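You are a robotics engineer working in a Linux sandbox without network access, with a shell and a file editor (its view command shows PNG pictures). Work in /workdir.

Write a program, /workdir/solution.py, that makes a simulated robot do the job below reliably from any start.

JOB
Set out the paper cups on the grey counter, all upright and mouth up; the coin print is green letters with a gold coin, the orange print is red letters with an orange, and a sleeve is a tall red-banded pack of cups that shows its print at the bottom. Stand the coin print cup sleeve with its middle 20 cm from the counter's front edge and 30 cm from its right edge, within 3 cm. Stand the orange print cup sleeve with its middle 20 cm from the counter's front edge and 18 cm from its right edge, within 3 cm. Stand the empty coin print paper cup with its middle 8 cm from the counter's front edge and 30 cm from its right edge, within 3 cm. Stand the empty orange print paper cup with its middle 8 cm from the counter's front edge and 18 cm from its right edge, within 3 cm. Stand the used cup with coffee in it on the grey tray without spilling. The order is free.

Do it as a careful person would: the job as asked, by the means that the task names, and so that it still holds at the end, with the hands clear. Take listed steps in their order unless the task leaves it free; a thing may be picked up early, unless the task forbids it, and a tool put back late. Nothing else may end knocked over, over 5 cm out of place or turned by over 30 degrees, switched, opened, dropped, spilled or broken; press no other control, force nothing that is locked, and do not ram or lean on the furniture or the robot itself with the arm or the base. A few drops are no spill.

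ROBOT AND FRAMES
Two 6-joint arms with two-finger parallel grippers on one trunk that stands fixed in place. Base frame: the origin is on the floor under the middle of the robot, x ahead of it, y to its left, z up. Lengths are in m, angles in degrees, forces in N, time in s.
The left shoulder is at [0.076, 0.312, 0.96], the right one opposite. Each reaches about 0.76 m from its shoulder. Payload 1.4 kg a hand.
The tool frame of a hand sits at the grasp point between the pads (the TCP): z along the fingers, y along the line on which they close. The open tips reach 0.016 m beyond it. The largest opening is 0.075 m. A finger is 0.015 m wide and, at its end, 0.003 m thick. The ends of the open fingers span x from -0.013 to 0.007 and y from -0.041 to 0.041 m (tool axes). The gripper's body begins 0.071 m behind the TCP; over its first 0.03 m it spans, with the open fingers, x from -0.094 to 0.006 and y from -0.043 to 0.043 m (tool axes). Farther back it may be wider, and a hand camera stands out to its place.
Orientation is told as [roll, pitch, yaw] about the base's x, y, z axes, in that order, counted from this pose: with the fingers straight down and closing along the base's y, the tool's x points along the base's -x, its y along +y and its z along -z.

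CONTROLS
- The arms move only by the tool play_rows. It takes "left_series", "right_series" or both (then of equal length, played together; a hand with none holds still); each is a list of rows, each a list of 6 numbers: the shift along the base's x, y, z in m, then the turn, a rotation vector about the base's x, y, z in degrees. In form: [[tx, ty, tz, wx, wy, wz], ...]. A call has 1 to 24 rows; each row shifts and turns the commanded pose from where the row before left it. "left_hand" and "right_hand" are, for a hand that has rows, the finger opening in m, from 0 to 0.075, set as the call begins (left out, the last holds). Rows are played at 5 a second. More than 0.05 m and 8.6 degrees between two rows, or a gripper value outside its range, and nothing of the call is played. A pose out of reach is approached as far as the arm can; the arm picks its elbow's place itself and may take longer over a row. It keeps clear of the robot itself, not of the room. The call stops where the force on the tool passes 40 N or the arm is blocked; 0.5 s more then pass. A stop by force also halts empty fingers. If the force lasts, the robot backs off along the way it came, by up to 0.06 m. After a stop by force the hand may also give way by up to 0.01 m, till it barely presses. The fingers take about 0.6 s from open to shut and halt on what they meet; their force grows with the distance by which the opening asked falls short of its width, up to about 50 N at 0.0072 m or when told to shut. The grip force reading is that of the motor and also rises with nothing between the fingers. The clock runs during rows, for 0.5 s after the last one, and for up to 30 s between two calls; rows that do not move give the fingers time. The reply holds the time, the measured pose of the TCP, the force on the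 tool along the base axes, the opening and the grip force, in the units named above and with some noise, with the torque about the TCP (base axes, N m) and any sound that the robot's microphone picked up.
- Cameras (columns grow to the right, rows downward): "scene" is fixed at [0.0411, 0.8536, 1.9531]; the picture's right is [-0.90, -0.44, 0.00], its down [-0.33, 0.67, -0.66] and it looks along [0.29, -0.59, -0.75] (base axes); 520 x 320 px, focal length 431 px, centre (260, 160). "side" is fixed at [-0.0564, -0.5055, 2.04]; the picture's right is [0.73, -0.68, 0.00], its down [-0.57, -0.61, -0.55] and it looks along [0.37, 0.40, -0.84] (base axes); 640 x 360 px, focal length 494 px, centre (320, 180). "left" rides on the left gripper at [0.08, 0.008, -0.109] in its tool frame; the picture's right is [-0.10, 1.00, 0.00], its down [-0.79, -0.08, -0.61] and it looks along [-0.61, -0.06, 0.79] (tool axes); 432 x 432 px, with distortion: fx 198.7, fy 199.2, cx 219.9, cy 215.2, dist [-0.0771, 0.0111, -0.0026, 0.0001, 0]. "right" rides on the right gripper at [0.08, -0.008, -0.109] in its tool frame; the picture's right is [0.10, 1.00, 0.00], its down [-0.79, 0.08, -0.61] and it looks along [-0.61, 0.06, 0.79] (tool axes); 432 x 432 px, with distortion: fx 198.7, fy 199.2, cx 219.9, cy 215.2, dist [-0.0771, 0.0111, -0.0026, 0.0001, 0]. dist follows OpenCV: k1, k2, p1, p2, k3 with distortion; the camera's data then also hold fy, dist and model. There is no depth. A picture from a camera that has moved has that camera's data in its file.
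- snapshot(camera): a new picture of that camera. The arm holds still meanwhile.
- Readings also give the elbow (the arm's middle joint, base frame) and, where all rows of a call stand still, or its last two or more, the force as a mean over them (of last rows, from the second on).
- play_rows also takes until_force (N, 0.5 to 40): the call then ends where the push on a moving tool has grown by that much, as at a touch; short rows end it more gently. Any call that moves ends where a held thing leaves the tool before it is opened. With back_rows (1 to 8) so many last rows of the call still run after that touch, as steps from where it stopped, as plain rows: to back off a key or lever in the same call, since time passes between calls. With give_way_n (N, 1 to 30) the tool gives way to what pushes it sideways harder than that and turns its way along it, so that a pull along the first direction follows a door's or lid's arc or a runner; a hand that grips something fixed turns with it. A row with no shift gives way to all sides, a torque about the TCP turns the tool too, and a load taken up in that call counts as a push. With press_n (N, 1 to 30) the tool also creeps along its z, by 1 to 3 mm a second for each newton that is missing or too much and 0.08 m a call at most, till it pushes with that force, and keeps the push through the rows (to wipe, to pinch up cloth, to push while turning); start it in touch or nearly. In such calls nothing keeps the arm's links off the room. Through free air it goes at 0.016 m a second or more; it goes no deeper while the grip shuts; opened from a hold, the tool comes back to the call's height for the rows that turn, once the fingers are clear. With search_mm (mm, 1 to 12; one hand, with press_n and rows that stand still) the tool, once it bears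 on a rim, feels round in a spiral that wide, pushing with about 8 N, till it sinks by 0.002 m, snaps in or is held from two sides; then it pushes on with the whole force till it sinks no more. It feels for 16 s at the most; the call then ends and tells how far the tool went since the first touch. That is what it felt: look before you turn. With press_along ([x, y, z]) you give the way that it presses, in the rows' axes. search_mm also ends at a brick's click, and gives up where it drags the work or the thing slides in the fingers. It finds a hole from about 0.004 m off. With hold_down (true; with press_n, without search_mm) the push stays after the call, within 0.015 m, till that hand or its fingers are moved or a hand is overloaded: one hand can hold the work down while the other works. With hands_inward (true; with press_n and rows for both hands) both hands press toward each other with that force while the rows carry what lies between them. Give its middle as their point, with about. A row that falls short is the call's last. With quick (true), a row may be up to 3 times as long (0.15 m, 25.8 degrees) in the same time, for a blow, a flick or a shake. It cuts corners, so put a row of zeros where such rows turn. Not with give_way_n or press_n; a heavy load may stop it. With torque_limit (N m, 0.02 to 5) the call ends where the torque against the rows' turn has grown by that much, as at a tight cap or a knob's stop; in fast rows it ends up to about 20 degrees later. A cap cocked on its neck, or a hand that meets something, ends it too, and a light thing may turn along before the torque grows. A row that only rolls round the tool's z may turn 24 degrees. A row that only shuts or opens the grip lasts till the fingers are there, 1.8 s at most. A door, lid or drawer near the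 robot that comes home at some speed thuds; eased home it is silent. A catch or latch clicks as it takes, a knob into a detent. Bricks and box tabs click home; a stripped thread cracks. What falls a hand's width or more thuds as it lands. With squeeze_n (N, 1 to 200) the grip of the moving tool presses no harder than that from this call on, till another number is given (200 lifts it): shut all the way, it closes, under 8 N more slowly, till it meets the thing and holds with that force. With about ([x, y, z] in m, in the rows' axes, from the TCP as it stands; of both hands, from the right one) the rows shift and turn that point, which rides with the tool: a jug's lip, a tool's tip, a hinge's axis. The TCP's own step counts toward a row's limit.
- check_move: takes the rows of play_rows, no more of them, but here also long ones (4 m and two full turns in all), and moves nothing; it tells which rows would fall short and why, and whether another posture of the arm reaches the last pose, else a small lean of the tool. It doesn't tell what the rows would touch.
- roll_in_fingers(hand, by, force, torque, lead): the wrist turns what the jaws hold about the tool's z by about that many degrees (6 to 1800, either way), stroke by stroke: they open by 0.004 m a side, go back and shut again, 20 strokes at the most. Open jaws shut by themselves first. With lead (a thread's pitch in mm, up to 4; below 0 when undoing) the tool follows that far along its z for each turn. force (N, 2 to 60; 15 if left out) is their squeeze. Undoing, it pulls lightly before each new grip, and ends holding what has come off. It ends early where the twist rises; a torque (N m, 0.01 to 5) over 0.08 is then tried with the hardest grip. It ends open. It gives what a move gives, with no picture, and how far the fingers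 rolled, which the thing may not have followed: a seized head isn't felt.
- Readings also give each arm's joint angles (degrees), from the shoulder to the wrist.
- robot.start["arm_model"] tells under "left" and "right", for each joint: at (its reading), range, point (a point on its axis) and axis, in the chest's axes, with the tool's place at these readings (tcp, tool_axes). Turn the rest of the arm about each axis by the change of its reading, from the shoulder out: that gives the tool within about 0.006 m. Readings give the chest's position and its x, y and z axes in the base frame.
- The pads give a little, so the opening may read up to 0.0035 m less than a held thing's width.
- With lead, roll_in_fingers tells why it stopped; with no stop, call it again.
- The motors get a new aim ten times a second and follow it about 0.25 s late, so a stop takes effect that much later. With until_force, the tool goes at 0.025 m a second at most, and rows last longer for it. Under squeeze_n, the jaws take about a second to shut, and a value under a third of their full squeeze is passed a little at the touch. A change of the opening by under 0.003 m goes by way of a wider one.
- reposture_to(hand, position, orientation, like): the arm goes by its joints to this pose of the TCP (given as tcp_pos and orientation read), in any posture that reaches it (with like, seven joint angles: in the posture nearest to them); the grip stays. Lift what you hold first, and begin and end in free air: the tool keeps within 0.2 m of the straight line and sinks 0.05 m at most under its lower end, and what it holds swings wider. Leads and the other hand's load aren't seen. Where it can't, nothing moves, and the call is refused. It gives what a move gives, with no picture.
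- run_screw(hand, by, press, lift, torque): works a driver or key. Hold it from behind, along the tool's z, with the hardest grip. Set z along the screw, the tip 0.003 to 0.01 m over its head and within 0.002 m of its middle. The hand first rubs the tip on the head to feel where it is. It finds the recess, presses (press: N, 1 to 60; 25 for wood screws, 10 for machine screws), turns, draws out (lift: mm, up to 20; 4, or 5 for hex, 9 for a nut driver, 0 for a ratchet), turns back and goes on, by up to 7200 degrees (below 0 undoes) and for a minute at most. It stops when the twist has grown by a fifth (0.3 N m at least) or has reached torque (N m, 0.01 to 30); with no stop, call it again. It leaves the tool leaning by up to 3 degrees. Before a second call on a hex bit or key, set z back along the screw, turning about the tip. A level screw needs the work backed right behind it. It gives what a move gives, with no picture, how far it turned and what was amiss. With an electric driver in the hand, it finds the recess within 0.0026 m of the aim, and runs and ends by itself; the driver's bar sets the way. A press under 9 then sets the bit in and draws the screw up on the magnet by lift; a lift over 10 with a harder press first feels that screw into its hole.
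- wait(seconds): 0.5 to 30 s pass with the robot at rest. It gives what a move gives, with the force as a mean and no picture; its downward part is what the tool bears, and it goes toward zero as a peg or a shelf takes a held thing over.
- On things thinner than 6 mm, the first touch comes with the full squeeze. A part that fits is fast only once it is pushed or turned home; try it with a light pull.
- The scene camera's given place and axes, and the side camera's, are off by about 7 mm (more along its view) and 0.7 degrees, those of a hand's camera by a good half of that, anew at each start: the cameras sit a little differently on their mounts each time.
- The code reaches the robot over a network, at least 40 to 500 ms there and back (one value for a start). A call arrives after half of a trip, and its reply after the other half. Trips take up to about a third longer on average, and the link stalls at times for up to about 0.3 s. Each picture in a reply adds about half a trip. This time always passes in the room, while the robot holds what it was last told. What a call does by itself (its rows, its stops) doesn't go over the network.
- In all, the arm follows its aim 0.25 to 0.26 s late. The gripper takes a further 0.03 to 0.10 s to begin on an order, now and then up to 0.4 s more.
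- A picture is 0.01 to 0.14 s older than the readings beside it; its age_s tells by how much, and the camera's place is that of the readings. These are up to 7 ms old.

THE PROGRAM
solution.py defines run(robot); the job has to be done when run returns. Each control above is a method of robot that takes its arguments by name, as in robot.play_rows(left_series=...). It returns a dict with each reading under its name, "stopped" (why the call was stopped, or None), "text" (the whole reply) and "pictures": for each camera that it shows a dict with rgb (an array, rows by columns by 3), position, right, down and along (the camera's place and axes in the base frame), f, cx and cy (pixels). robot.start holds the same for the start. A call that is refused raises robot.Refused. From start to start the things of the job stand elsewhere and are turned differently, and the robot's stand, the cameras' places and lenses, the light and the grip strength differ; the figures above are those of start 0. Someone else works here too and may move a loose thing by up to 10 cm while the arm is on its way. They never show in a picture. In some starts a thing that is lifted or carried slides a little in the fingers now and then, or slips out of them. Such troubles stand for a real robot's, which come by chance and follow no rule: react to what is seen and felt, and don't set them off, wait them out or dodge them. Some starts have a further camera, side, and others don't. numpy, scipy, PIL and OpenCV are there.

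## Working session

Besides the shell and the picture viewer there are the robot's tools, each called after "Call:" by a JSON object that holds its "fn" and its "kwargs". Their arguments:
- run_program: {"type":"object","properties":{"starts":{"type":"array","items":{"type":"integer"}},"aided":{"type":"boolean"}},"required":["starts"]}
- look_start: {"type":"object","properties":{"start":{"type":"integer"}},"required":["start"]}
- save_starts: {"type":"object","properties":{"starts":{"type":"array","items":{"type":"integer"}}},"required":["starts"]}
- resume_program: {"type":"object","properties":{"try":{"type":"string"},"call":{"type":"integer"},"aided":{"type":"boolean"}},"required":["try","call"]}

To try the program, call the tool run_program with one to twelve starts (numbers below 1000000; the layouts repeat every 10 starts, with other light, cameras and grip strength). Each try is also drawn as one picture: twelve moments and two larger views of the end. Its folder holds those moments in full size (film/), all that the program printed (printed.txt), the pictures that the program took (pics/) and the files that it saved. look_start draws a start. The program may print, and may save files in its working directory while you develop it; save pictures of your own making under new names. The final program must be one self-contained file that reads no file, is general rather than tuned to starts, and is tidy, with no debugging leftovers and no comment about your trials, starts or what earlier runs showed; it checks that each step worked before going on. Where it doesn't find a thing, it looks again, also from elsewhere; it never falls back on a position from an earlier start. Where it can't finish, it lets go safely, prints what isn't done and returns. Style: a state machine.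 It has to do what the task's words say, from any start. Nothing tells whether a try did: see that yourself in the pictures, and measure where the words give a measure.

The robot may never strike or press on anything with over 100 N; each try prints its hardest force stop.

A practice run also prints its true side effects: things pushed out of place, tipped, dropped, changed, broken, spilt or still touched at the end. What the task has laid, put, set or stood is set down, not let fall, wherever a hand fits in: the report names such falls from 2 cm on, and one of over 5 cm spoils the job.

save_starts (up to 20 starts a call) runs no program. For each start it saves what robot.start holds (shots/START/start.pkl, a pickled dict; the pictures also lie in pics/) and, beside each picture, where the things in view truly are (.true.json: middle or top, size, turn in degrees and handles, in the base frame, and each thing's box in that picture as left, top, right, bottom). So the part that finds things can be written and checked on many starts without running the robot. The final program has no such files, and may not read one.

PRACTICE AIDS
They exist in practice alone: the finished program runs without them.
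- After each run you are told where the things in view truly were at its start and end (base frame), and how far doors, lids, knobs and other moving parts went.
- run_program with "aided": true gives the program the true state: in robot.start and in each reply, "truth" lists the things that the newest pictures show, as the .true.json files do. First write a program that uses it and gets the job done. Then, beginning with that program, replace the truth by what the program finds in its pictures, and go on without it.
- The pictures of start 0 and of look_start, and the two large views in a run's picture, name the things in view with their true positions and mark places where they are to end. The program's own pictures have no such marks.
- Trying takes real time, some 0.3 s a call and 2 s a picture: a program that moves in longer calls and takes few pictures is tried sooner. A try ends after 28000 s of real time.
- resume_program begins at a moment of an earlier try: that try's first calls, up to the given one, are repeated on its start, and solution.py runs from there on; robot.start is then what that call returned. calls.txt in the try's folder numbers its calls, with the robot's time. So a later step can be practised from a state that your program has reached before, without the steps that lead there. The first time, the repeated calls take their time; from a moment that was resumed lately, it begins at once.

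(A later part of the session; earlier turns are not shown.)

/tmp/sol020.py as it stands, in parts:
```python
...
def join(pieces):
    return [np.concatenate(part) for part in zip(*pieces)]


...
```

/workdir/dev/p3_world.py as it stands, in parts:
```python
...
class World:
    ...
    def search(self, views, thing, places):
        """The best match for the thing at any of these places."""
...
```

Call:
{"fn": "run_program", "kwargs": {"starts": [46,40,43,47,44], "aided": true}}

```text
start 46: the program ran to its end; ended at 486 s after 356 calls; force stops 0; side effects: none; picture: runs/020_start46/film.png
truly, at the start (base frame, m): orange print paper cup middle [0.591, 0.28, 0.939], turned -90.0 degrees; tray top [0.603, 0.529, 0.904], turned 2.0 degrees; orange print paper cup middle [0.703, 0.093, 0.939], turned -169.0 degrees; service counter top [0.43, 0.64, 0.9], turned -90.0 degrees; coin print paper cup middle [0.477, 0.264, 0.939], turned -96.0 degrees; coin print cup sleeve middle [0.714, 0.229, 1.002], turned 165.0 degrees; orange print cup sleeve middle [0.675, -0.059, 1.005], turned -6.0 degrees; sorting tray middle [0.603, 0.529, 0.911], turned 2.0 degrees
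truly, at the end (base frame, m): orange print paper cup middle [0.522, 0.469, 0.943], turned -77.0 degrees; tray top [0.603, 0.529, 0.904], turned 2.0 degrees; orange print paper cup middle [0.385, 0.051, 0.939], turned -176.0 degrees; service counter top [0.43, 0.64, 0.9], turned -90.0 degrees; coin print paper cup middle [0.384, 0.17, 0.939], turned -90.0 degrees; coin print cup sleeve middle [0.506, 0.171, 1.002], turned 136.0 degrees; orange print cup sleeve middle [0.497, 0.045, 1.005], turned 25.0 degrees
truly, parts that move: light switch rocker turns from -7 (shut) to 7 (open) degrees: 7 at the start, 7 to 7 on the way, 7 at the end; right stock cupboard door turns from 0 (shut) to 108 (open) degrees: 0 at the start, 0 to 0 on the way, 0 at the end
All five things stand in their places.

start 40: the program ran to its end; ended at 471 s after 294 calls; force stops 0; side effects: none; picture: runs/020_start40/film.png
truly, at the start (base frame, m): orange print paper cup middle [0.53, 0.036, 0.939], turned -141.0 degrees; tray top [0.544, 0.326, 0.904], turned 177.0 degrees; orange print paper cup middle [0.63, -0.131, 0.939], turned 176.0 degrees; service counter top [0.48, 0.44, 0.9], turned -90.0 degrees; coin print paper cup middle [0.394, 0.054, 0.939], turned 0.0 degrees; coin print cup sleeve middle [0.658, -0.005, 1.002], turned -82.0 degrees; orange print cup sleeve middle [0.597, -0.25, 1.005], turned -107.0 degrees; sorting tray middle [0.544, 0.326, 0.911], turned 177.0 degrees; microfibre cloth middle [0.51, 0.669, 0.903], its own corners [[0.345, 0.839, 0.903], [0.343, 0.515, 0.904], [0.666, 0.507, 0.903], [0.668, 0.829, 0.905]], 100% lying open; right stock cupboard door middle [0.394, -0.084, 0.51], turned to 0.0 degrees (shut 0.0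, open 108.0); ink pad middle [0.76, -0.254, 0.908], turned -90.0 degrees
truly, at the end (base frame, m): orange print paper cup middle [0.547, 0.274, 0.943], turned -115.0 degrees; tray top [0.544, 0.326, 0.904], turned 177.0 degrees; orange print paper cup middle [0.428, -0.151, 0.939], turned 168.0 degrees; service counter top [0.48, 0.44, 0.9], turned -90.0 degrees; coin print paper cup middle [0.431, -0.031, 0.939], turned -1.0 degrees; coin print cup sleeve middle [0.554, -0.032, 1.002], turned -43.0 degrees; orange print cup sleeve middle [0.548, -0.146, 1.005], turned -83.0 degrees; sorting tray middle [0.544, 0.326, 0.911], turned 177.0 degrees
truly, parts that move: right stock cupboard door turns from 0 (shut) to 108 (open) degrees: 0 at the start, 0 to 0 on the way, 0 at the end; light switch rocker turns from -7 (shut) to 7 (open) degrees: 7 at the start, 7 to 7 on the way, 7 at the end
All five things stand in their places.

start 43: the program ran to its end; ended at 399 s after 295 calls; force stops 0; side effects: none; picture: runs/020_start43/film.png
truly, at the start (base frame, m): orange print paper cup middle [0.561, 0.013, 0.939], turned -156.0 degrees; tray top [0.677, 0.27, 0.904], turned -176.0 degrees; orange print paper cup middle [0.673, -0.105, 0.939], turned 96.0 degrees; service counter top [0.48, 0.39, 0.9], turned -90.0 degrees; coin print paper cup middle [0.448, 0.008, 0.939], turned 82.0 degrees; coin print cup sleeve middle [0.699, -0.01, 1.002], turned -90.0 degrees; orange print cup sleeve middle [0.647, -0.248, 1.005], turned -105.0 degrees; sorting tray middle [0.677, 0.27, 0.911], turned -176.0 degrees; microfibre cloth middle [0.51, 0.619, 0.903], its own corners [[0.345, 0.789, 0.903], [0.343, 0.465, 0.904], [0.666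, 0.457, 0.903], [0.668, 0.779, 0.905]], 100% lying open; left stock cupboard door middle [0.394, 0.314, 0.51], turned to 0.0 degrees (shut 0.0, open 108.0); right stock cupboard door middle [0.394, -0.134, 0.51], turned to 0.0 degrees (shut 0.0, open 108.0)
truly, at the end (base frame, m): orange print paper cup middle [0.588, 0.22, 0.943], turned -129.0 degrees; tray top [0.677, 0.27, 0.904], turned -176.0 degrees; orange print paper cup middle [0.433, -0.2, 0.939], turned 119.0 degrees; service counter top [0.48, 0.39, 0.9], turned -90.0 degrees; coin print paper cup middle [0.429, -0.078, 0.939], turned 86.0 degrees; coin print cup sleeve middle [0.55, -0.079, 1.002], turned -55.0 degrees; orange print cup sleeve middle [0.551, -0.198, 1.005], turned -92.0 degrees
truly, parts that move: left stock cupboard door turns from 0 (shut) to 108 (open) degrees: 0 at the start, 0 to 0 on the way, 0 at the end; right stock cupboard door turns from 0 (shut) to 108 (open) degrees: 0 at the start, 0 to 0 on the way, 0 at the end; light switch rocker turns from -7 (shut) to 7 (open) degrees: 7 at the start, 7 to 7 on the way, 7 at the end
All five things stand in their places.

start 47: the program ran to its end; ended at 423 s after 323 calls; force stops 0; side effects: none; picture: runs/020_start47/film.png
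truly, at the start (base frame, m): orange print paper cup middle [0.604, -0.02, 0.939], turned -90.0 degrees; tray top [0.61, 0.221, 0.904], turned 180.0 degrees; orange print paper cup middle [0.686, -0.166, 0.939], turned -103.0 degrees; service counter top [0.43, 0.34, 0.9], turned -90.0 degrees; coin print paper cup middle [0.452, -0.018, 0.939], turned 77.0 degrees; coin print cup sleeve middle [0.705, -0.063, 1.002], turned 15.0 degrees; orange print cup sleeve middle [0.658, -0.3, 1.005], turned -148.0 degrees; microfibre cloth middle [0.46, 0.569, 0.903], its own corners [[0.295, 0.739, 0.903], [0.293, 0.415, 0.904], [0.616, 0.407, 0.903], [0.618, 0.729, 0.905]], 100% lying open
truly, at the end (base frame, m): orange print paper cup middle [0.519, 0.183, 0.943], turned -127.0 degrees; tray top [0.61, 0.221, 0.904], turned 180.0 degrees; orange print paper cup middle [0.374, -0.25, 0.939], turned -101.0 degrees; service counter top [0.43, 0.34, 0.9], turned -90.0 degrees; coin print paper cup middle [0.379, -0.129, 0.939], turned 76.0 degrees; coin print cup sleeve middle [0.499, -0.132, 1.002], turned 85.0 degrees; orange print cup sleeve middle [0.499, -0.247, 1.005], turned -133.0 degrees; microfibre cloth middle [0.46, 0.569, 0.903], its own corners [[0.295, 0.739, 0.903], [0.293, 0.415, 0.904], [0.616, 0.407, 0.903], [0.618, 0.729, 0.905]], 100% lying open
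truly, parts that move: right stock cupboard door turns from 0 (shut) to 108 (open) degrees: 0 at the start, 0 to 0 on the way, 0 at the end; light switch rocker turns from -7 (shut) to 7 (open) degrees: 7 at the start, 7 to 7 on the way, 7 at the end
All five things stand in their places.

start 44: the program ran to its end; ended at 458 s after 311 calls; force stops 0; side effects: none; picture: runs/020_start44/film.png
truly, at the start (base frame, m): 
truly, at the end (base frame, m): orange print paper cup middle [0.514, 0.183, 0.943], turned -135.0 degrees; tray top [0.559, 0.225, 0.904], turned 1.0 degrees; orange print paper cup middle [0.381, -0.247, 0.939], turned -125.0 degrees; service counter top [0.43, 0.34, 0.9], turned -90.0 degrees; coin print paper cup middle [0.382, -0.125, 0.939], turned 109.0 degrees; coin print cup sleeve middle [0.5, -0.13, 1.002], turned -46.0 degrees; orange print cup sleeve middle [0.497, -0.248, 1.005], turned -121.0 degrees; sorting tray middle [0.559, 0.225, 0.911], turned 1.0 degrees; microfibre cloth middle [0.46, 0.569, 0.903], its own corners [[0.295, 0.739, 0.903], [0.293, 0.415, 0.904], [0.616, 0.407, 0.903], [0.618, 0.729, 0.905]], 100% lying open
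truly, parts that move: right stock cupboard door turns from 0 (shut) to 108 (open) degrees: 0 at the start, 0 to 0 on the way, 0 at the end; light switch rocker turns from -7 (shut) to 7 (open) degrees: 7 at the start, 7 to 7 on the way, 7 at the end
All five things stand in their places.
```

```bash
cd /workdir; for d in runs/020_*; do echo "## $d"; grep -E "   survey|SHIFT|RECOVER|!!" $d/log.txt | sed "s/\['.*//" | tr '\n' ';'; echo; grep -A5 -E "^== -> (REACH|END)" $d/log.txt | grep -E "sleeve|cup" | awk '{ for(i=1;i<=NF;i++) printf "%s ",$i; print ""}' | python3 -c "
import sys,re,numpy as np
L=[(l.split('[')[0].strip(),[float(x) for x in re.findall(r'\[(.*?)\]',l)[2].split()],float(re.search(r'\] ([\d.]+) err',l).group(1)) if 'err' in l else -1) for l in sys.stdin if 'MOVE' not in l]
for r in ('coin sleeve','orange sleeve','coin cup','orange cup','used cup'): print('   %-14s'%r,' '.join('%.2f/%.2f'%tuple(i)+('(%.2f)'%c if 'cup' in r else '') for n,i,c in L if n==r))
"; done; python3 dev/moved.py runs/020_* | grep -v "0.943\]$"
```

```text
## runs/020_start40
   survey None 7 ;   survey None 7 ;   survey None 7 ;   survey None 7 ;   survey None 7 ;   survey None 7 ;
   coin sleeve    0.23/0.04 0.25/0.04 0.24/0.04 0.32/0.04 0.27/0.05 0.27/0.06
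   orange sleeve  0.00/0.68 0.00/0.69 0.00/0.54 0.00/0.52 0.00/0.49 0.00/0.52
   coin cup       0.30/0.23(0.00) 0.41/0.26(0.00) 0.40/0.27(0.00) 0.44/0.25(0.00) 0.44/0.26(0.01) 0.51/0.18(0.00)
   orange cup     0.00/0.46(0.00) 0.00/0.68(0.02) 0.00/0.74(0.02) 0.00/0.60(0.02) 0.00/0.61(0.01) 0.00/0.43(0.01)
   used cup       0.00/0.68(0.34) 0.00/0.69(0.35) 0.00/0.68(0.34) 0.00/0.77(0.48) 0.00/0.79(0.47) 0.00/0.76(0.46)
## runs/020_start43
   survey None 7 ;   survey None 7 ;   survey None 7 ;   survey None 7 ;   survey None 7 ;   survey None 7 ;
   coin sleeve    0.25/0.03 0.24/0.03 0.27/0.04 0.27/0.04 0.35/0.07 0.34/0.08
   orange sleeve  0.00/0.65 0.00/0.65 0.00/0.59 0.00/0.66 0.00/0.54 0.00/0.53
   coin cup       0.36/0.15(0.00) 0.32/0.15(0.00) 0.30/0.15(0.00) 0.31/0.15(0.00) 0.32/0.16(0.00) 0.33/0.16(0.00)
   orange cup     0.00/0.62(0.00) 0.00/0.61(0.00) 0.00/0.64(0.00) 0.00/0.86(0.00) 0.00/0.85(0.00) 0.00/0.84(0.00)
   used cup       0.00/0.64(0.34) 0.00/0.65(0.35) 0.00/0.66(0.41) 0.00/0.66(0.41) 0.00/0.64(0.40) 0.00/0.63(0.41)
## runs/020_start44
   survey None 7 ;   survey None 7 ;   survey None 7 ;   survey None 7 ;   survey None 7 ;   survey None 7 ;
   coin sleeve    0.07/0.03 0.07/0.03 0.11/0.04 0.37/0.10 0.37/0.10 0.37/0.10
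   orange sleeve  0.00/0.46 0.00/0.46 0.00/0.47 0.00/0.37 0.00/0.33 0.00/0.55
   coin cup       0.51/0.14(0.00) 0.43/0.18(0.00) 0.40/0.18(0.00) 0.46/0.21(0.00) 0.40/0.23(0.00) 0.45/0.20(0.00)
   orange cup     0.00/0.42(0.01) 0.00/0.43(0.02) 0.00/0.41(0.01) 0.00/0.43(0.01) 0.00/0.70(0.00) 0.00/0.74(0.02)
   used cup       0.00/0.52(0.59) 0.00/0.69(0.60) 0.00/0.83(0.83) 0.00/0.82(0.84) 0.00/0.51(0.84) 0.00/0.51(0.83)
## runs/020_start46
   survey None 7 ;   survey None 7 ;   survey None 7 ;   survey None 7 ;   survey None 7 ;== -> RECOVER t=365.7 call 272 real 670;   survey None 7 ;   survey None 7 ;
   coin sleeve    0.15/0.01 0.15/0.01 0.38/0.05 0.39/0.05 0.29/0.06 0.31/0.06 0.29/0.05
   orange sleeve  0.00/0.36 0.00/0.34 0.00/0.28 0.00/0.82 0.00/0.83 0.00/0.83 0.00/0.81
   coin cup       0.57/0.22(0.00) 0.55/0.22(0.00) 0.59/0.23(0.00) 0.57/0.22(0.00) 0.40/0.17(0.00) 0.39/0.18(0.00) 0.39/0.17(0.00)
   orange cup     0.00/0.45(0.00) 0.00/1.15(0.05) 0.00/1.17(0.05) 0.00/1.09(0.07) 0.00/1.18(0.04) 0.00/1.16(0.05) 0.00/1.06(0.04)
   used cup       0.00/0.47(0.52) 0.00/0.49(0.51) 0.00/0.40(0.53) 0.00/0.41(0.53) 0.00/0.72(0.53) 0.00/0.73(0.54) 0.00/0.76(0.65)
## runs/020_start47
   survey the prints and the coffee 7 ;   survey None 12 ;   survey the prints and the coffee 7 ;   survey None 12 ;   survey None 7 ;   survey None 7 ;   survey None 7 ;   survey None 7 ;
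   coin sleeve    0.20/0.04 0.20/0.03 0.13/0.05 0.32/0.13 0.33/0.14 0.34/0.14
   orange sleeve  0.00/0.82 0.00/0.79 0.00/0.45 0.00/0.33 0.00/0.32 0.00/0.44
   coin cup       0.74/0.33(0.00) 0.59/0.17(0.00) 0.33/0.16(0.00) 0.33/0.16(0.00) 0.35/0.16(0.00) 0.35/0.16(0.00)
   orange cup     0.00/1.12(0.00) 0.00/1.12(0.00) 0.00/0.66(0.00) 0.00/0.65(0.00) 0.00/0.85(0.02) 0.00/0.85(0.02)
   used cup       0.00/1.29(0.22) 0.00/1.30(0.22) 0.00/0.91(0.34) 0.00/0.91(0.35) 0.00/0.91(0.36) 0.00/0.92(0.37)
runs/020_start40
    294
runs/020_start43
    295
runs/020_start44
    311
runs/020_start46
    356
runs/020_start47
    323
```

```bash
cd /workdir; ls; ls dev; cat dev/b.sh; cat dev/faults.py; wc -l dev/p*.py
```

```text
__pycache__
dev
pics
runs
shots
solution.py
start0
b.sh
base.py
brief.sh
bx.sh
calls.py
dry.py
e1.py
e2.py
faults.py
final.py
good_012.py
kin.py
last_013.py
last_015.py
last_019.py
lib.py
mont.py
moved.py
p0_head.py
p1_kin.py
p2_view.py
p3_world.py
p3b_find.py
p4_plan.py
p5_arms.py
p6_job.py
pic.py
rec.py
replay.py
show.py
sub.py
t_lag.py
t_mask.py
t_mask2.py
t_plan.py
t_rand.py
t_shift.py
t_shift2.py
t_survey0.py
t_tray.py
v1.py
vis0.py
widths.py
x1.py
x2.py
x3.py
x4.py
xlib.py
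#!/bin/bash
# b.sh [final | fault names..]  -> builds solution.py (with the dev recorder unless 'final'; faults: survey nudge slip)
cd /workdir/dev && cat p0_head.py p1_kin.py p2_view.py p3_world.py p3b_find.py p4_plan.py p5_arms.py p6_job.py > ../solution.py
if [ "$1" != final ]; then cat rec.py >> ../solution.py; [ -n "$1" ] && { echo "FAULTS = '$*'" >> ../solution.py; cat faults.py >> ../solution.py; }; fi
python3 -m py_compile ../solution.py && wc -l ../solution.py
# ================= DEV ONLY: fault injection =================
_F = {'plans': 0, 'skip': 0, 'rng': None, 'slip': None, 'secret': False}
def _rng(job):
    if _F['rng'] is None: _F['rng'] = np.random.default_rng(int(job.robot.start['pictures']['scene']['rgb'].sum()) % 99991)
    return _F['rng']
if 'survey' in FAULTS:
    MOST_SURVEYS = 12
    _ret = Job.retreat
    def _retreat(self):
        _ret(self); log('   FAULT forced survey'); return State.SURVEY
    Job.retreat = _retreat
if 'nudge' in FAULTS:
    _plan, _lk = Job.plan, Job.look
    def _plan2(self):
        st = _plan(self); r = _rng(self); _F['plans'] += 1
        if 'when' not in _F: _F['when'] = set(r.choice([1, 2, 3, 4, 5, 6], 2, replace=False))
        if st is not State.REACH or _F['plans'] not in _F['when']: return st
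        move, planner, w = self.move, self.planner, self.world
        for _ in range(60):
            thing = move.thing if r.random() < 0.6 else w.things[r.integers(5)]; old = w.xy(thing)
            new = rounded(old + r.uniform(0.04, 0.1) * level_direction(np.float64(r.uniform(0, 6.283)))[:2]); a = np.array(new)
            if min(np.linalg.norm(a - w.xy(o)) for o in w.things if o is not thing) < 0.095 or w.from_edges(a).min() < 0.05 or -0.04 < w.tray_room(a) < 0.06 or a[0] > 0.72: continue
            if any(planner.options(planner.places, thing, new, 0.011)): break
        else: return st
        log('   FAULT nudge', thing.role, old, '->', a, 'target' if thing is move.thing else 'other')
        self.move = planner.transfer(thing, new, 0.011); s = State.REACH
        while s is not State.PLAN: s = getattr(self, s.name.lower())()
        self.tried.pop(); w.put(thing, old, 0.002); self.move = move; _F['skip'] = int(r.integers(3)); log('   FAULT armed, blind looks', _F['skip'])
        return st
    def _look2(self, *c):
        if _F['skip']: _F['skip'] -= 1; return [], 0.0
        return _lk(self, *c)
    Job.plan, Job.look = _plan2, _look2
if 'slip' in FAULTS:
    _ct, _gr = Job.carry_through, Job.grasp
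    def _grasp2(self):
        r = _rng(self); _F['plans'] += 1
        if 'when' not in _F: _F['when'] = set(r.choice([1, 2, 3, 4, 5, 6], 2, replace=False))
        _F['slip'] = int(r.integers(2)) + 1 if _F['plans'] in _F['when'] else None
        return _gr(self)
    def _carry2(self, poses):
        if _F['slip']: _F['slip'] -= 1
        if _F['slip'] != 0: return _ct(self, poses)
        _F['slip'] = None; side = self.move.side; _ct(self, poses[:max(1, len(poses) // 2)])
        log('   FAULT slip', self.move.thing.role); self.arms.open_fingers(side)
        if _rng(self).random() < 0.5:
            log('   FAULT regrip'); self.arms.set_fingers(side, SHUT, squeeze_n=SLEEVE_SQUEEZE if self.move.thing.sleeve else CUP_SQUEEZE)
        raise Stopped('fault: slipped')
    Job.grasp, Job.carry_through = _grasp2, _carry2
   32 dev/p0_head.py
   89 dev/p1_kin.py
  229 dev/p2_view.py
  394 dev/p3_world.py
  201 dev/p3b_find.py
  287 dev/p4_plan.py
  100 dev/p5_arms.py
  288 dev/p6_job.py
    4 dev/pic.py
 1624 total
```

```bash
cd /workdir; cat dev/p0_head.py dev/p6_job.py
```

```text
"""Sets out two cup sleeves and two paper cups on a counter and stands the used cup on the tray."""
import itertools
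from dataclasses import dataclass, field
from enum import Enum

import cv2
import numpy as np
from scipy import ndimage
from scipy.spatial.transform import Rotation

COUNTER_Z = 0.9
UP = np.array([0.0, 0.0, 1.0])


def turn(vector):
    """Rotation matrix of a rotation vector in radians."""
    return Rotation.from_rotvec(vector).as_matrix()


def turn_of(matrix):
    """Rotation vector, in radians, of a rotation matrix."""
    return Rotation.from_matrix(matrix).as_rotvec()


def unit(v):
    return v / (np.linalg.norm(v, axis=-1, keepdims=True) + 1e-12)


def ramp(x, low, high):
    """0 at low, 1 at high, straight in between."""
    return np.clip((x - low) / (high - low), 0.0, 1.0)



# ---------------------------------------------------------------- the job

LOOKOUTS = np.radians([   # two rounds of the right arm's joint angles, the first counted from the way to the things
    [[0, -12, 80, 78, 0, 0], [-25, 2, 62, 76, 20, -20]],
    [[15, 2, 62, 76, -15, 15], [-40, -12, 80, 70, 25, -20]]])
MIRROR = {"right": np.ones(6), "left": np.array([-1, 1, 1, 1, -1, -1])}
SLEEVE_SQUEEZE, CUP_SQUEEZE = 20, 3    # a single paper cup is soft
IN_PLACE, DISTURBED, SLID, SAGGED = 0.017, 0.012, 0.015, 0.01
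MOST_TRANSFERS, MOST_SURVEYS, MOST_STOPS = 18, 4, 4


class State(Enum):
    START, SURVEY, PLAN, REACH, APPROACH, GRASP, LIFT, CARRY, RECOVER, SET_DOWN, RELEASE, WITHDRAW, RETREAT, END = range(14)


AFTER_A_STOP = {   # the next state after a move is cut short, and the one once that has happened too often
    State.START: (State.START, State.END),
    State.SURVEY: (State.START, State.END),
    State.PLAN: (State.PLAN, State.END),
    State.REACH: (State.RETREAT, State.RETREAT),
    State.APPROACH: (State.WITHDRAW, State.WITHDRAW),
    State.GRASP: (State.RECOVER, State.RELEASE),
    State.LIFT: (State.RECOVER, State.RECOVER),
    State.CARRY: (State.RECOVER, State.RECOVER),
    State.RECOVER: (State.RECOVER, State.SET_DOWN),
    State.SET_DOWN: (State.SET_DOWN, State.RELEASE),
    State.RELEASE: (State.RELEASE, State.END),
    State.WITHDRAW: (State.WITHDRAW, State.RETREAT),
    State.RETREAT: (State.RETREAT, State.END),
}


class Job:
    """The state machine: each state is a method that does one step, checks it and names the next state."""

    def __init__(self, robot):
        self.robot = robot
        self.world = Scene(robot.start)
        self.arms = Arms(robot, self.world)
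        self.planner = self.move = None
        self.route = None                  # what is left of the move's path
        self.load = self.first_load = None   # the held thing's foot in the tool frame, now and as it was taken
        self.free_lead = None              # the arm's lead before it took the load
        self.tried = []
        self.surveys = self.stops = 0
        self.undone = "nothing has been set out"

    def run(self):
        state = State.START
        while state is not State.END:
            try:
                state = getattr(self, state.name.lower())()
            except (Stopped, self.robot.Refused) as trouble:
                print(f"{state.name} was cut short: {trouble}")
                self.stops += 1
                state = AFTER_A_STOP[state][self.stops > MOST_STOPS]
        print(f"Not done: {self.undone}." if self.undone else "All five things stand in their places.")

    # --- looking

    def picture(self, camera):
        picture = self.robot.snapshot(camera=camera)["pictures"][camera]
        return self.world.view(camera, picture, self.arms.readings(), {side: self.arms.width(side) for side in SIDES})

    def look(self, *sides):
        """Looks from these hands and the scene camera; returns the views and the farthest that a thing has been moved."""
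        if self.load is not None:
            self.world.hold(self.move.thing, self.load_foot())
        views = [self.picture(camera) for camera in (*sides, "scene")]
        shift = self.world.track(views)
        for side, view in zip(sides, views):
            self.arms.stray[side] = view.stray
        return views, shift

    def look_round(self, side, lookouts):
        """Pictures from one hand at those of these lookouts that are clear of the things."""
        views, planner = [], Planner(self.world)
        middle = np.mean([self.world.xy(thing) for thing in self.world.things] or [(0.55, 0.0)], 0) - self.world.shoulder[side][:2]
        for joints in lookouts * MIRROR[side]:
            joints[0] = np.clip(joints[0] + np.arctan2(middle[1], middle[0]), -0.7, 0.7)
            if planner.path_gap(side, np.array([self.arms.joints(side), joints, PARK[side]])) > 0.04:
                self.arms.follow(side, joints, FAST)
                views.append(self.picture(side))
        self.arms.follow(side, PARK[side], FAST)
        return views

    def in_place(self, thing):
        xy = self.world.xy(thing)
        if thing.role == COFFEE:
            return self.world.tray_room(xy) > ON_TRAY
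        return np.linalg.norm(self.world.from_edges(xy) - GOALS[thing.role]) < IN_PLACE

    # --- the hand and its load

    def miss(self, back, rise=0.0):
        """The hand's pose at this distance before the thing, and how far it is off: ahead, sideways and up."""
        move = self.move
        tcp, axes = move.grip.tool(np.append(self.world.xy(move.thing), move.path[0, 2]), move.thing.floor, back, rise)
        return tcp, axes, (self.arms.pose(move.side)[0] - tcp) @ about(2, move.path[0, 2])

    def gripping(self):
        return self.arms.width(self.move.side) > SHUT + 0.006 and not self.arms.is_open(self.move.side)

    def load_foot(self):
        tcp, axes = self.arms.pose(self.move.side)
        return tcp + axes @ self.load

    def load_pose(self):
        """The held thing's x and y, and the hand's heading."""
        across = self.arms.pose(self.move.side)[1][:, 1]
        return np.append(self.load_foot()[:2], np.arctan2(-across[0], across[1]))

    def sagging(self):
        return self.load_foot()[2] < COUNTER_Z + self.move.lift - SAGGED

    def check_load(self):
        """Notes where the held thing sits in the hand; returns whether it has kept its seat and nothing else has moved."""
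        side, thing = self.move.side, self.move.thing
        (view, _), shift = self.look(side)
        self.world.hold(thing, self.load_foot())
        foot, clearness = self.world.find_held(view, thing, self.arms.width(side))
        if clearness > 0.5:
            self.load = view.tool[1].T @ (foot - view.tool[0])
        return clearness > 0.5 and self.gripping() and np.linalg.norm(self.load - self.first_load) < SLID and shift < DISTURBED

    def carrying(self, poses, height):
        """TCP and tool axes that have the held thing's foot at these x, y and headings, at this height."""
        axes = pointing(poses[..., 2], np.radians(self.move.grip.dip))
        return at_height(poses[..., :2], height) - axes @ self.load, axes

    def carry_through(self, poses):
        side = self.move.side
        self.arms.follow(side, self.arms.joints_for(side, *self.carrying(poses, COUNTER_Z + self.move.lift)), STEADY)

    # --- states

    def start(self):
        """Raises both hands and parks them, open, in front of the shoulders."""
        for side in SIDES:
            self.arms.open_fingers(side)
            tcp, axes = self.arms.pose(side)
            raised = [self.arms.joints_for(side, tcp + (-0.03, 0, 0.1), axes)] * int(tcp[2] < 1.0)
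            self.arms.follow(side, np.array(raised + [PARK[side]]), FAST)
        return State.SURVEY

    def survey(self):
        """Finds everything from the fixed cameras and the hands, going to further lookouts while something is unclear."""
        self.surveys += 1
        views = [self.picture(camera) for camera in ("scene", *SIDES)]
        for _ in range(2):
            self.world.discover(views[:1])
            for view in views:
                view.read_colours(self.world.counter_colour(view))
        for lookouts in LOOKOUTS:
            for side in SIDES:
                views += self.look_round(side, lookouts)
            unclear = self.world.survey(views)
            if not unclear:
                self.world.belief.accept()
                return State.PLAN
            views += [self.picture(camera) for camera in self.world.fixed[1:]]
        self.undone = f"I could not make out {unclear}"
        return State.SURVEY if self.surveys < MOST_SURVEYS else State.END

    def plan(self):
        """Measures where everything stands and picks the next transfer."""
        for thing in self.world.things:
            self.world.belief.loosen(thing, np.array([1, 1, 0]) * (0.015 if thing.moved else 0.002))
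        if np.isinf(self.look(*SIDES)[1]) or sum(thing.moved for thing in self.world.things) > 1:
            self.undone = "things have gone from their places"
            return State.SURVEY if self.surveys < MOST_SURVEYS else State.END
        for thing in self.world.things:
            thing.moved = False
        todo = [thing for thing in self.world.things if not self.in_place(thing)]
        self.undone = ", ".join(f"the {thing.role} is not in its place" for thing in todo)
        if not todo or len(self.tried) >= MOST_TRANSFERS:
            return State.END
        self.planner, self.stops = Planner(self.world, self.tried), 0
        self.move = self.planner.next_transfer(todo)
        return State.REACH if self.move else State.END

    def reach(self):
        """Brings the hand in front of the thing, watching on the way that nothing has been moved."""
        side = self.move.side
        self.tried.append(self.move)
        over = self.planner.way(self.move)
        for share in (0.6, 1.0):
            self.arms.follow(side, PARK[side] + share * (over - PARK[side]), FAST)
            if self.look(side)[1] > DISTURBED:
                return State.RETREAT
        self.arms.line(side, *self.miss(STAND_OFF, HOVER)[:2], STEADY, within=0.008)
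        return State.APPROACH

    def approach(self):
        """Steers the open fingers round the thing by the hand's pictures."""
        side, thing = self.move.side, self.move.thing
        for backs in ((0.04,), (0.025, 0.012, 0.0), (0.0,), (0.0,), ()):
            self.world.belief.loosen(thing, (0.004, 0.004, 0))
            (view, _), shift = self.look(side)
            if shift > DISTURBED or view.support.get(thing, (0, 0))[1] < 0.5:
                break
            if np.all(np.abs(self.miss(0.0)[2]) < (0.005, 0.004, 0.005)):
                return State.GRASP
            for back in backs:
                self.arms.line(side, *self.miss(back)[:2], CREEP)
        return State.WITHDRAW

    def grasp(self):
        """Shuts the fingers and checks by the opening that they have the thing."""
        side, thing = self.move.side, self.move.thing
        tcp, axes = self.arms.pose(side)
        self.load = self.first_load = axes.T @ (self.world.foot(thing) - tcp) * (1, 0, 1)
        self.route, self.free_lead = self.move.path, self.arms.lead[side]
        self.arms.set_fingers(side, SHUT, squeeze_n=SLEEVE_SQUEEZE if thing.sleeve else CUP_SQUEEZE)
        return State.LIFT if self.gripping() else State.RELEASE

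    def lift(self):
        """Raises the thing just clear of the counter, or of the tray's rim, and checks that it came along."""
        pose = np.append(self.load_foot()[:2], self.route[0, 2])
        self.arms.line(self.move.side, *self.carrying(pose, COUNTER_Z + self.move.lift), SLOW, within=0.005)
        return State.CARRY if self.check_load() and not self.sagging() else State.RECOVER

    def carry(self):
        """Carries the thing one short leg along its route and checks how it is held."""
        leg = np.array_split(self.route[1:], max(1, round(len(self.route) / 4)))[0]
        self.carry_through(leg)
        self.route = self.route[len(leg):]
        if not self.check_load():
            return State.RECOVER
        if len(self.route) == 1:
            return State.SET_DOWN
        return State.LIFT if self.sagging() else State.CARRY

    def recover(self):
        """After trouble with a load: opens fingers that have lost it, or takes it to the nearest place to stand it."""
        self.route = self.load_pose()[None]
        self.arms.rest()
        if not self.gripping():
            return State.RELEASE
        self.check_load()
        route = Planner(self.world).way_down(self.move, self.load_pose())
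        if len(route) > 1:
            self.carry_through(route)
        self.route = route[-1:]
        return State.SET_DOWN

    def set_down(self):
        """Lowers the thing at the end of its route until it stands."""
        side, floor = self.move.side, self.world.floor_at(self.route[-1, :2])
        self.arms.line(side, *self.carrying(self.route[-1], floor + HOVER), SLOW, within=0.006)
        pose = self.load_pose()
        for _ in range(3):
            self.arms.line(side, *self.carrying(pose, floor - 0.003), CREEP)
            if self.load_foot()[2] < floor + 0.001:
                break
        return State.RELEASE

    def release(self):
        """Opens the fingers and checks that they have opened."""
        side, thing = self.move.side, self.move.thing
        if self.load is not None:
            self.world.put(thing, self.load_foot()[:2], 0.008)
            thing.held, self.load, self.arms.lead[side] = False, None, self.free_lead
        self.arms.open_fingers(side)
        return State.WITHDRAW

    def withdraw(self):
        """Draws the open fingers straight back from the thing."""
        side = self.move.side
        tcp, axes = self.arms.pose(side)
        ahead = unit(np.cross(axes[:, 1], UP))
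        way = STAND_OFF - np.clip((self.world.foot(self.move.thing) - tcp) @ ahead + self.move.grip.lead, 0, STAND_OFF)
        for share, pace in ((0.2, CREEP), (0.45, CREEP), (1.0, SLOW)):
            self.arms.line(side, tcp + share * (HOVER * UP - way * ahead), axes, pace)
        self.look(side)
        return State.RETREAT

    def retreat(self):
        """Parks the hand by the roomiest way."""
        side = self.move.side
        self.arms.follow(side, Planner(self.world).way_out(side, self.arms.joints(side)), FAST)
        return State.PLAN


def run(robot):
    Job(robot).run()
```

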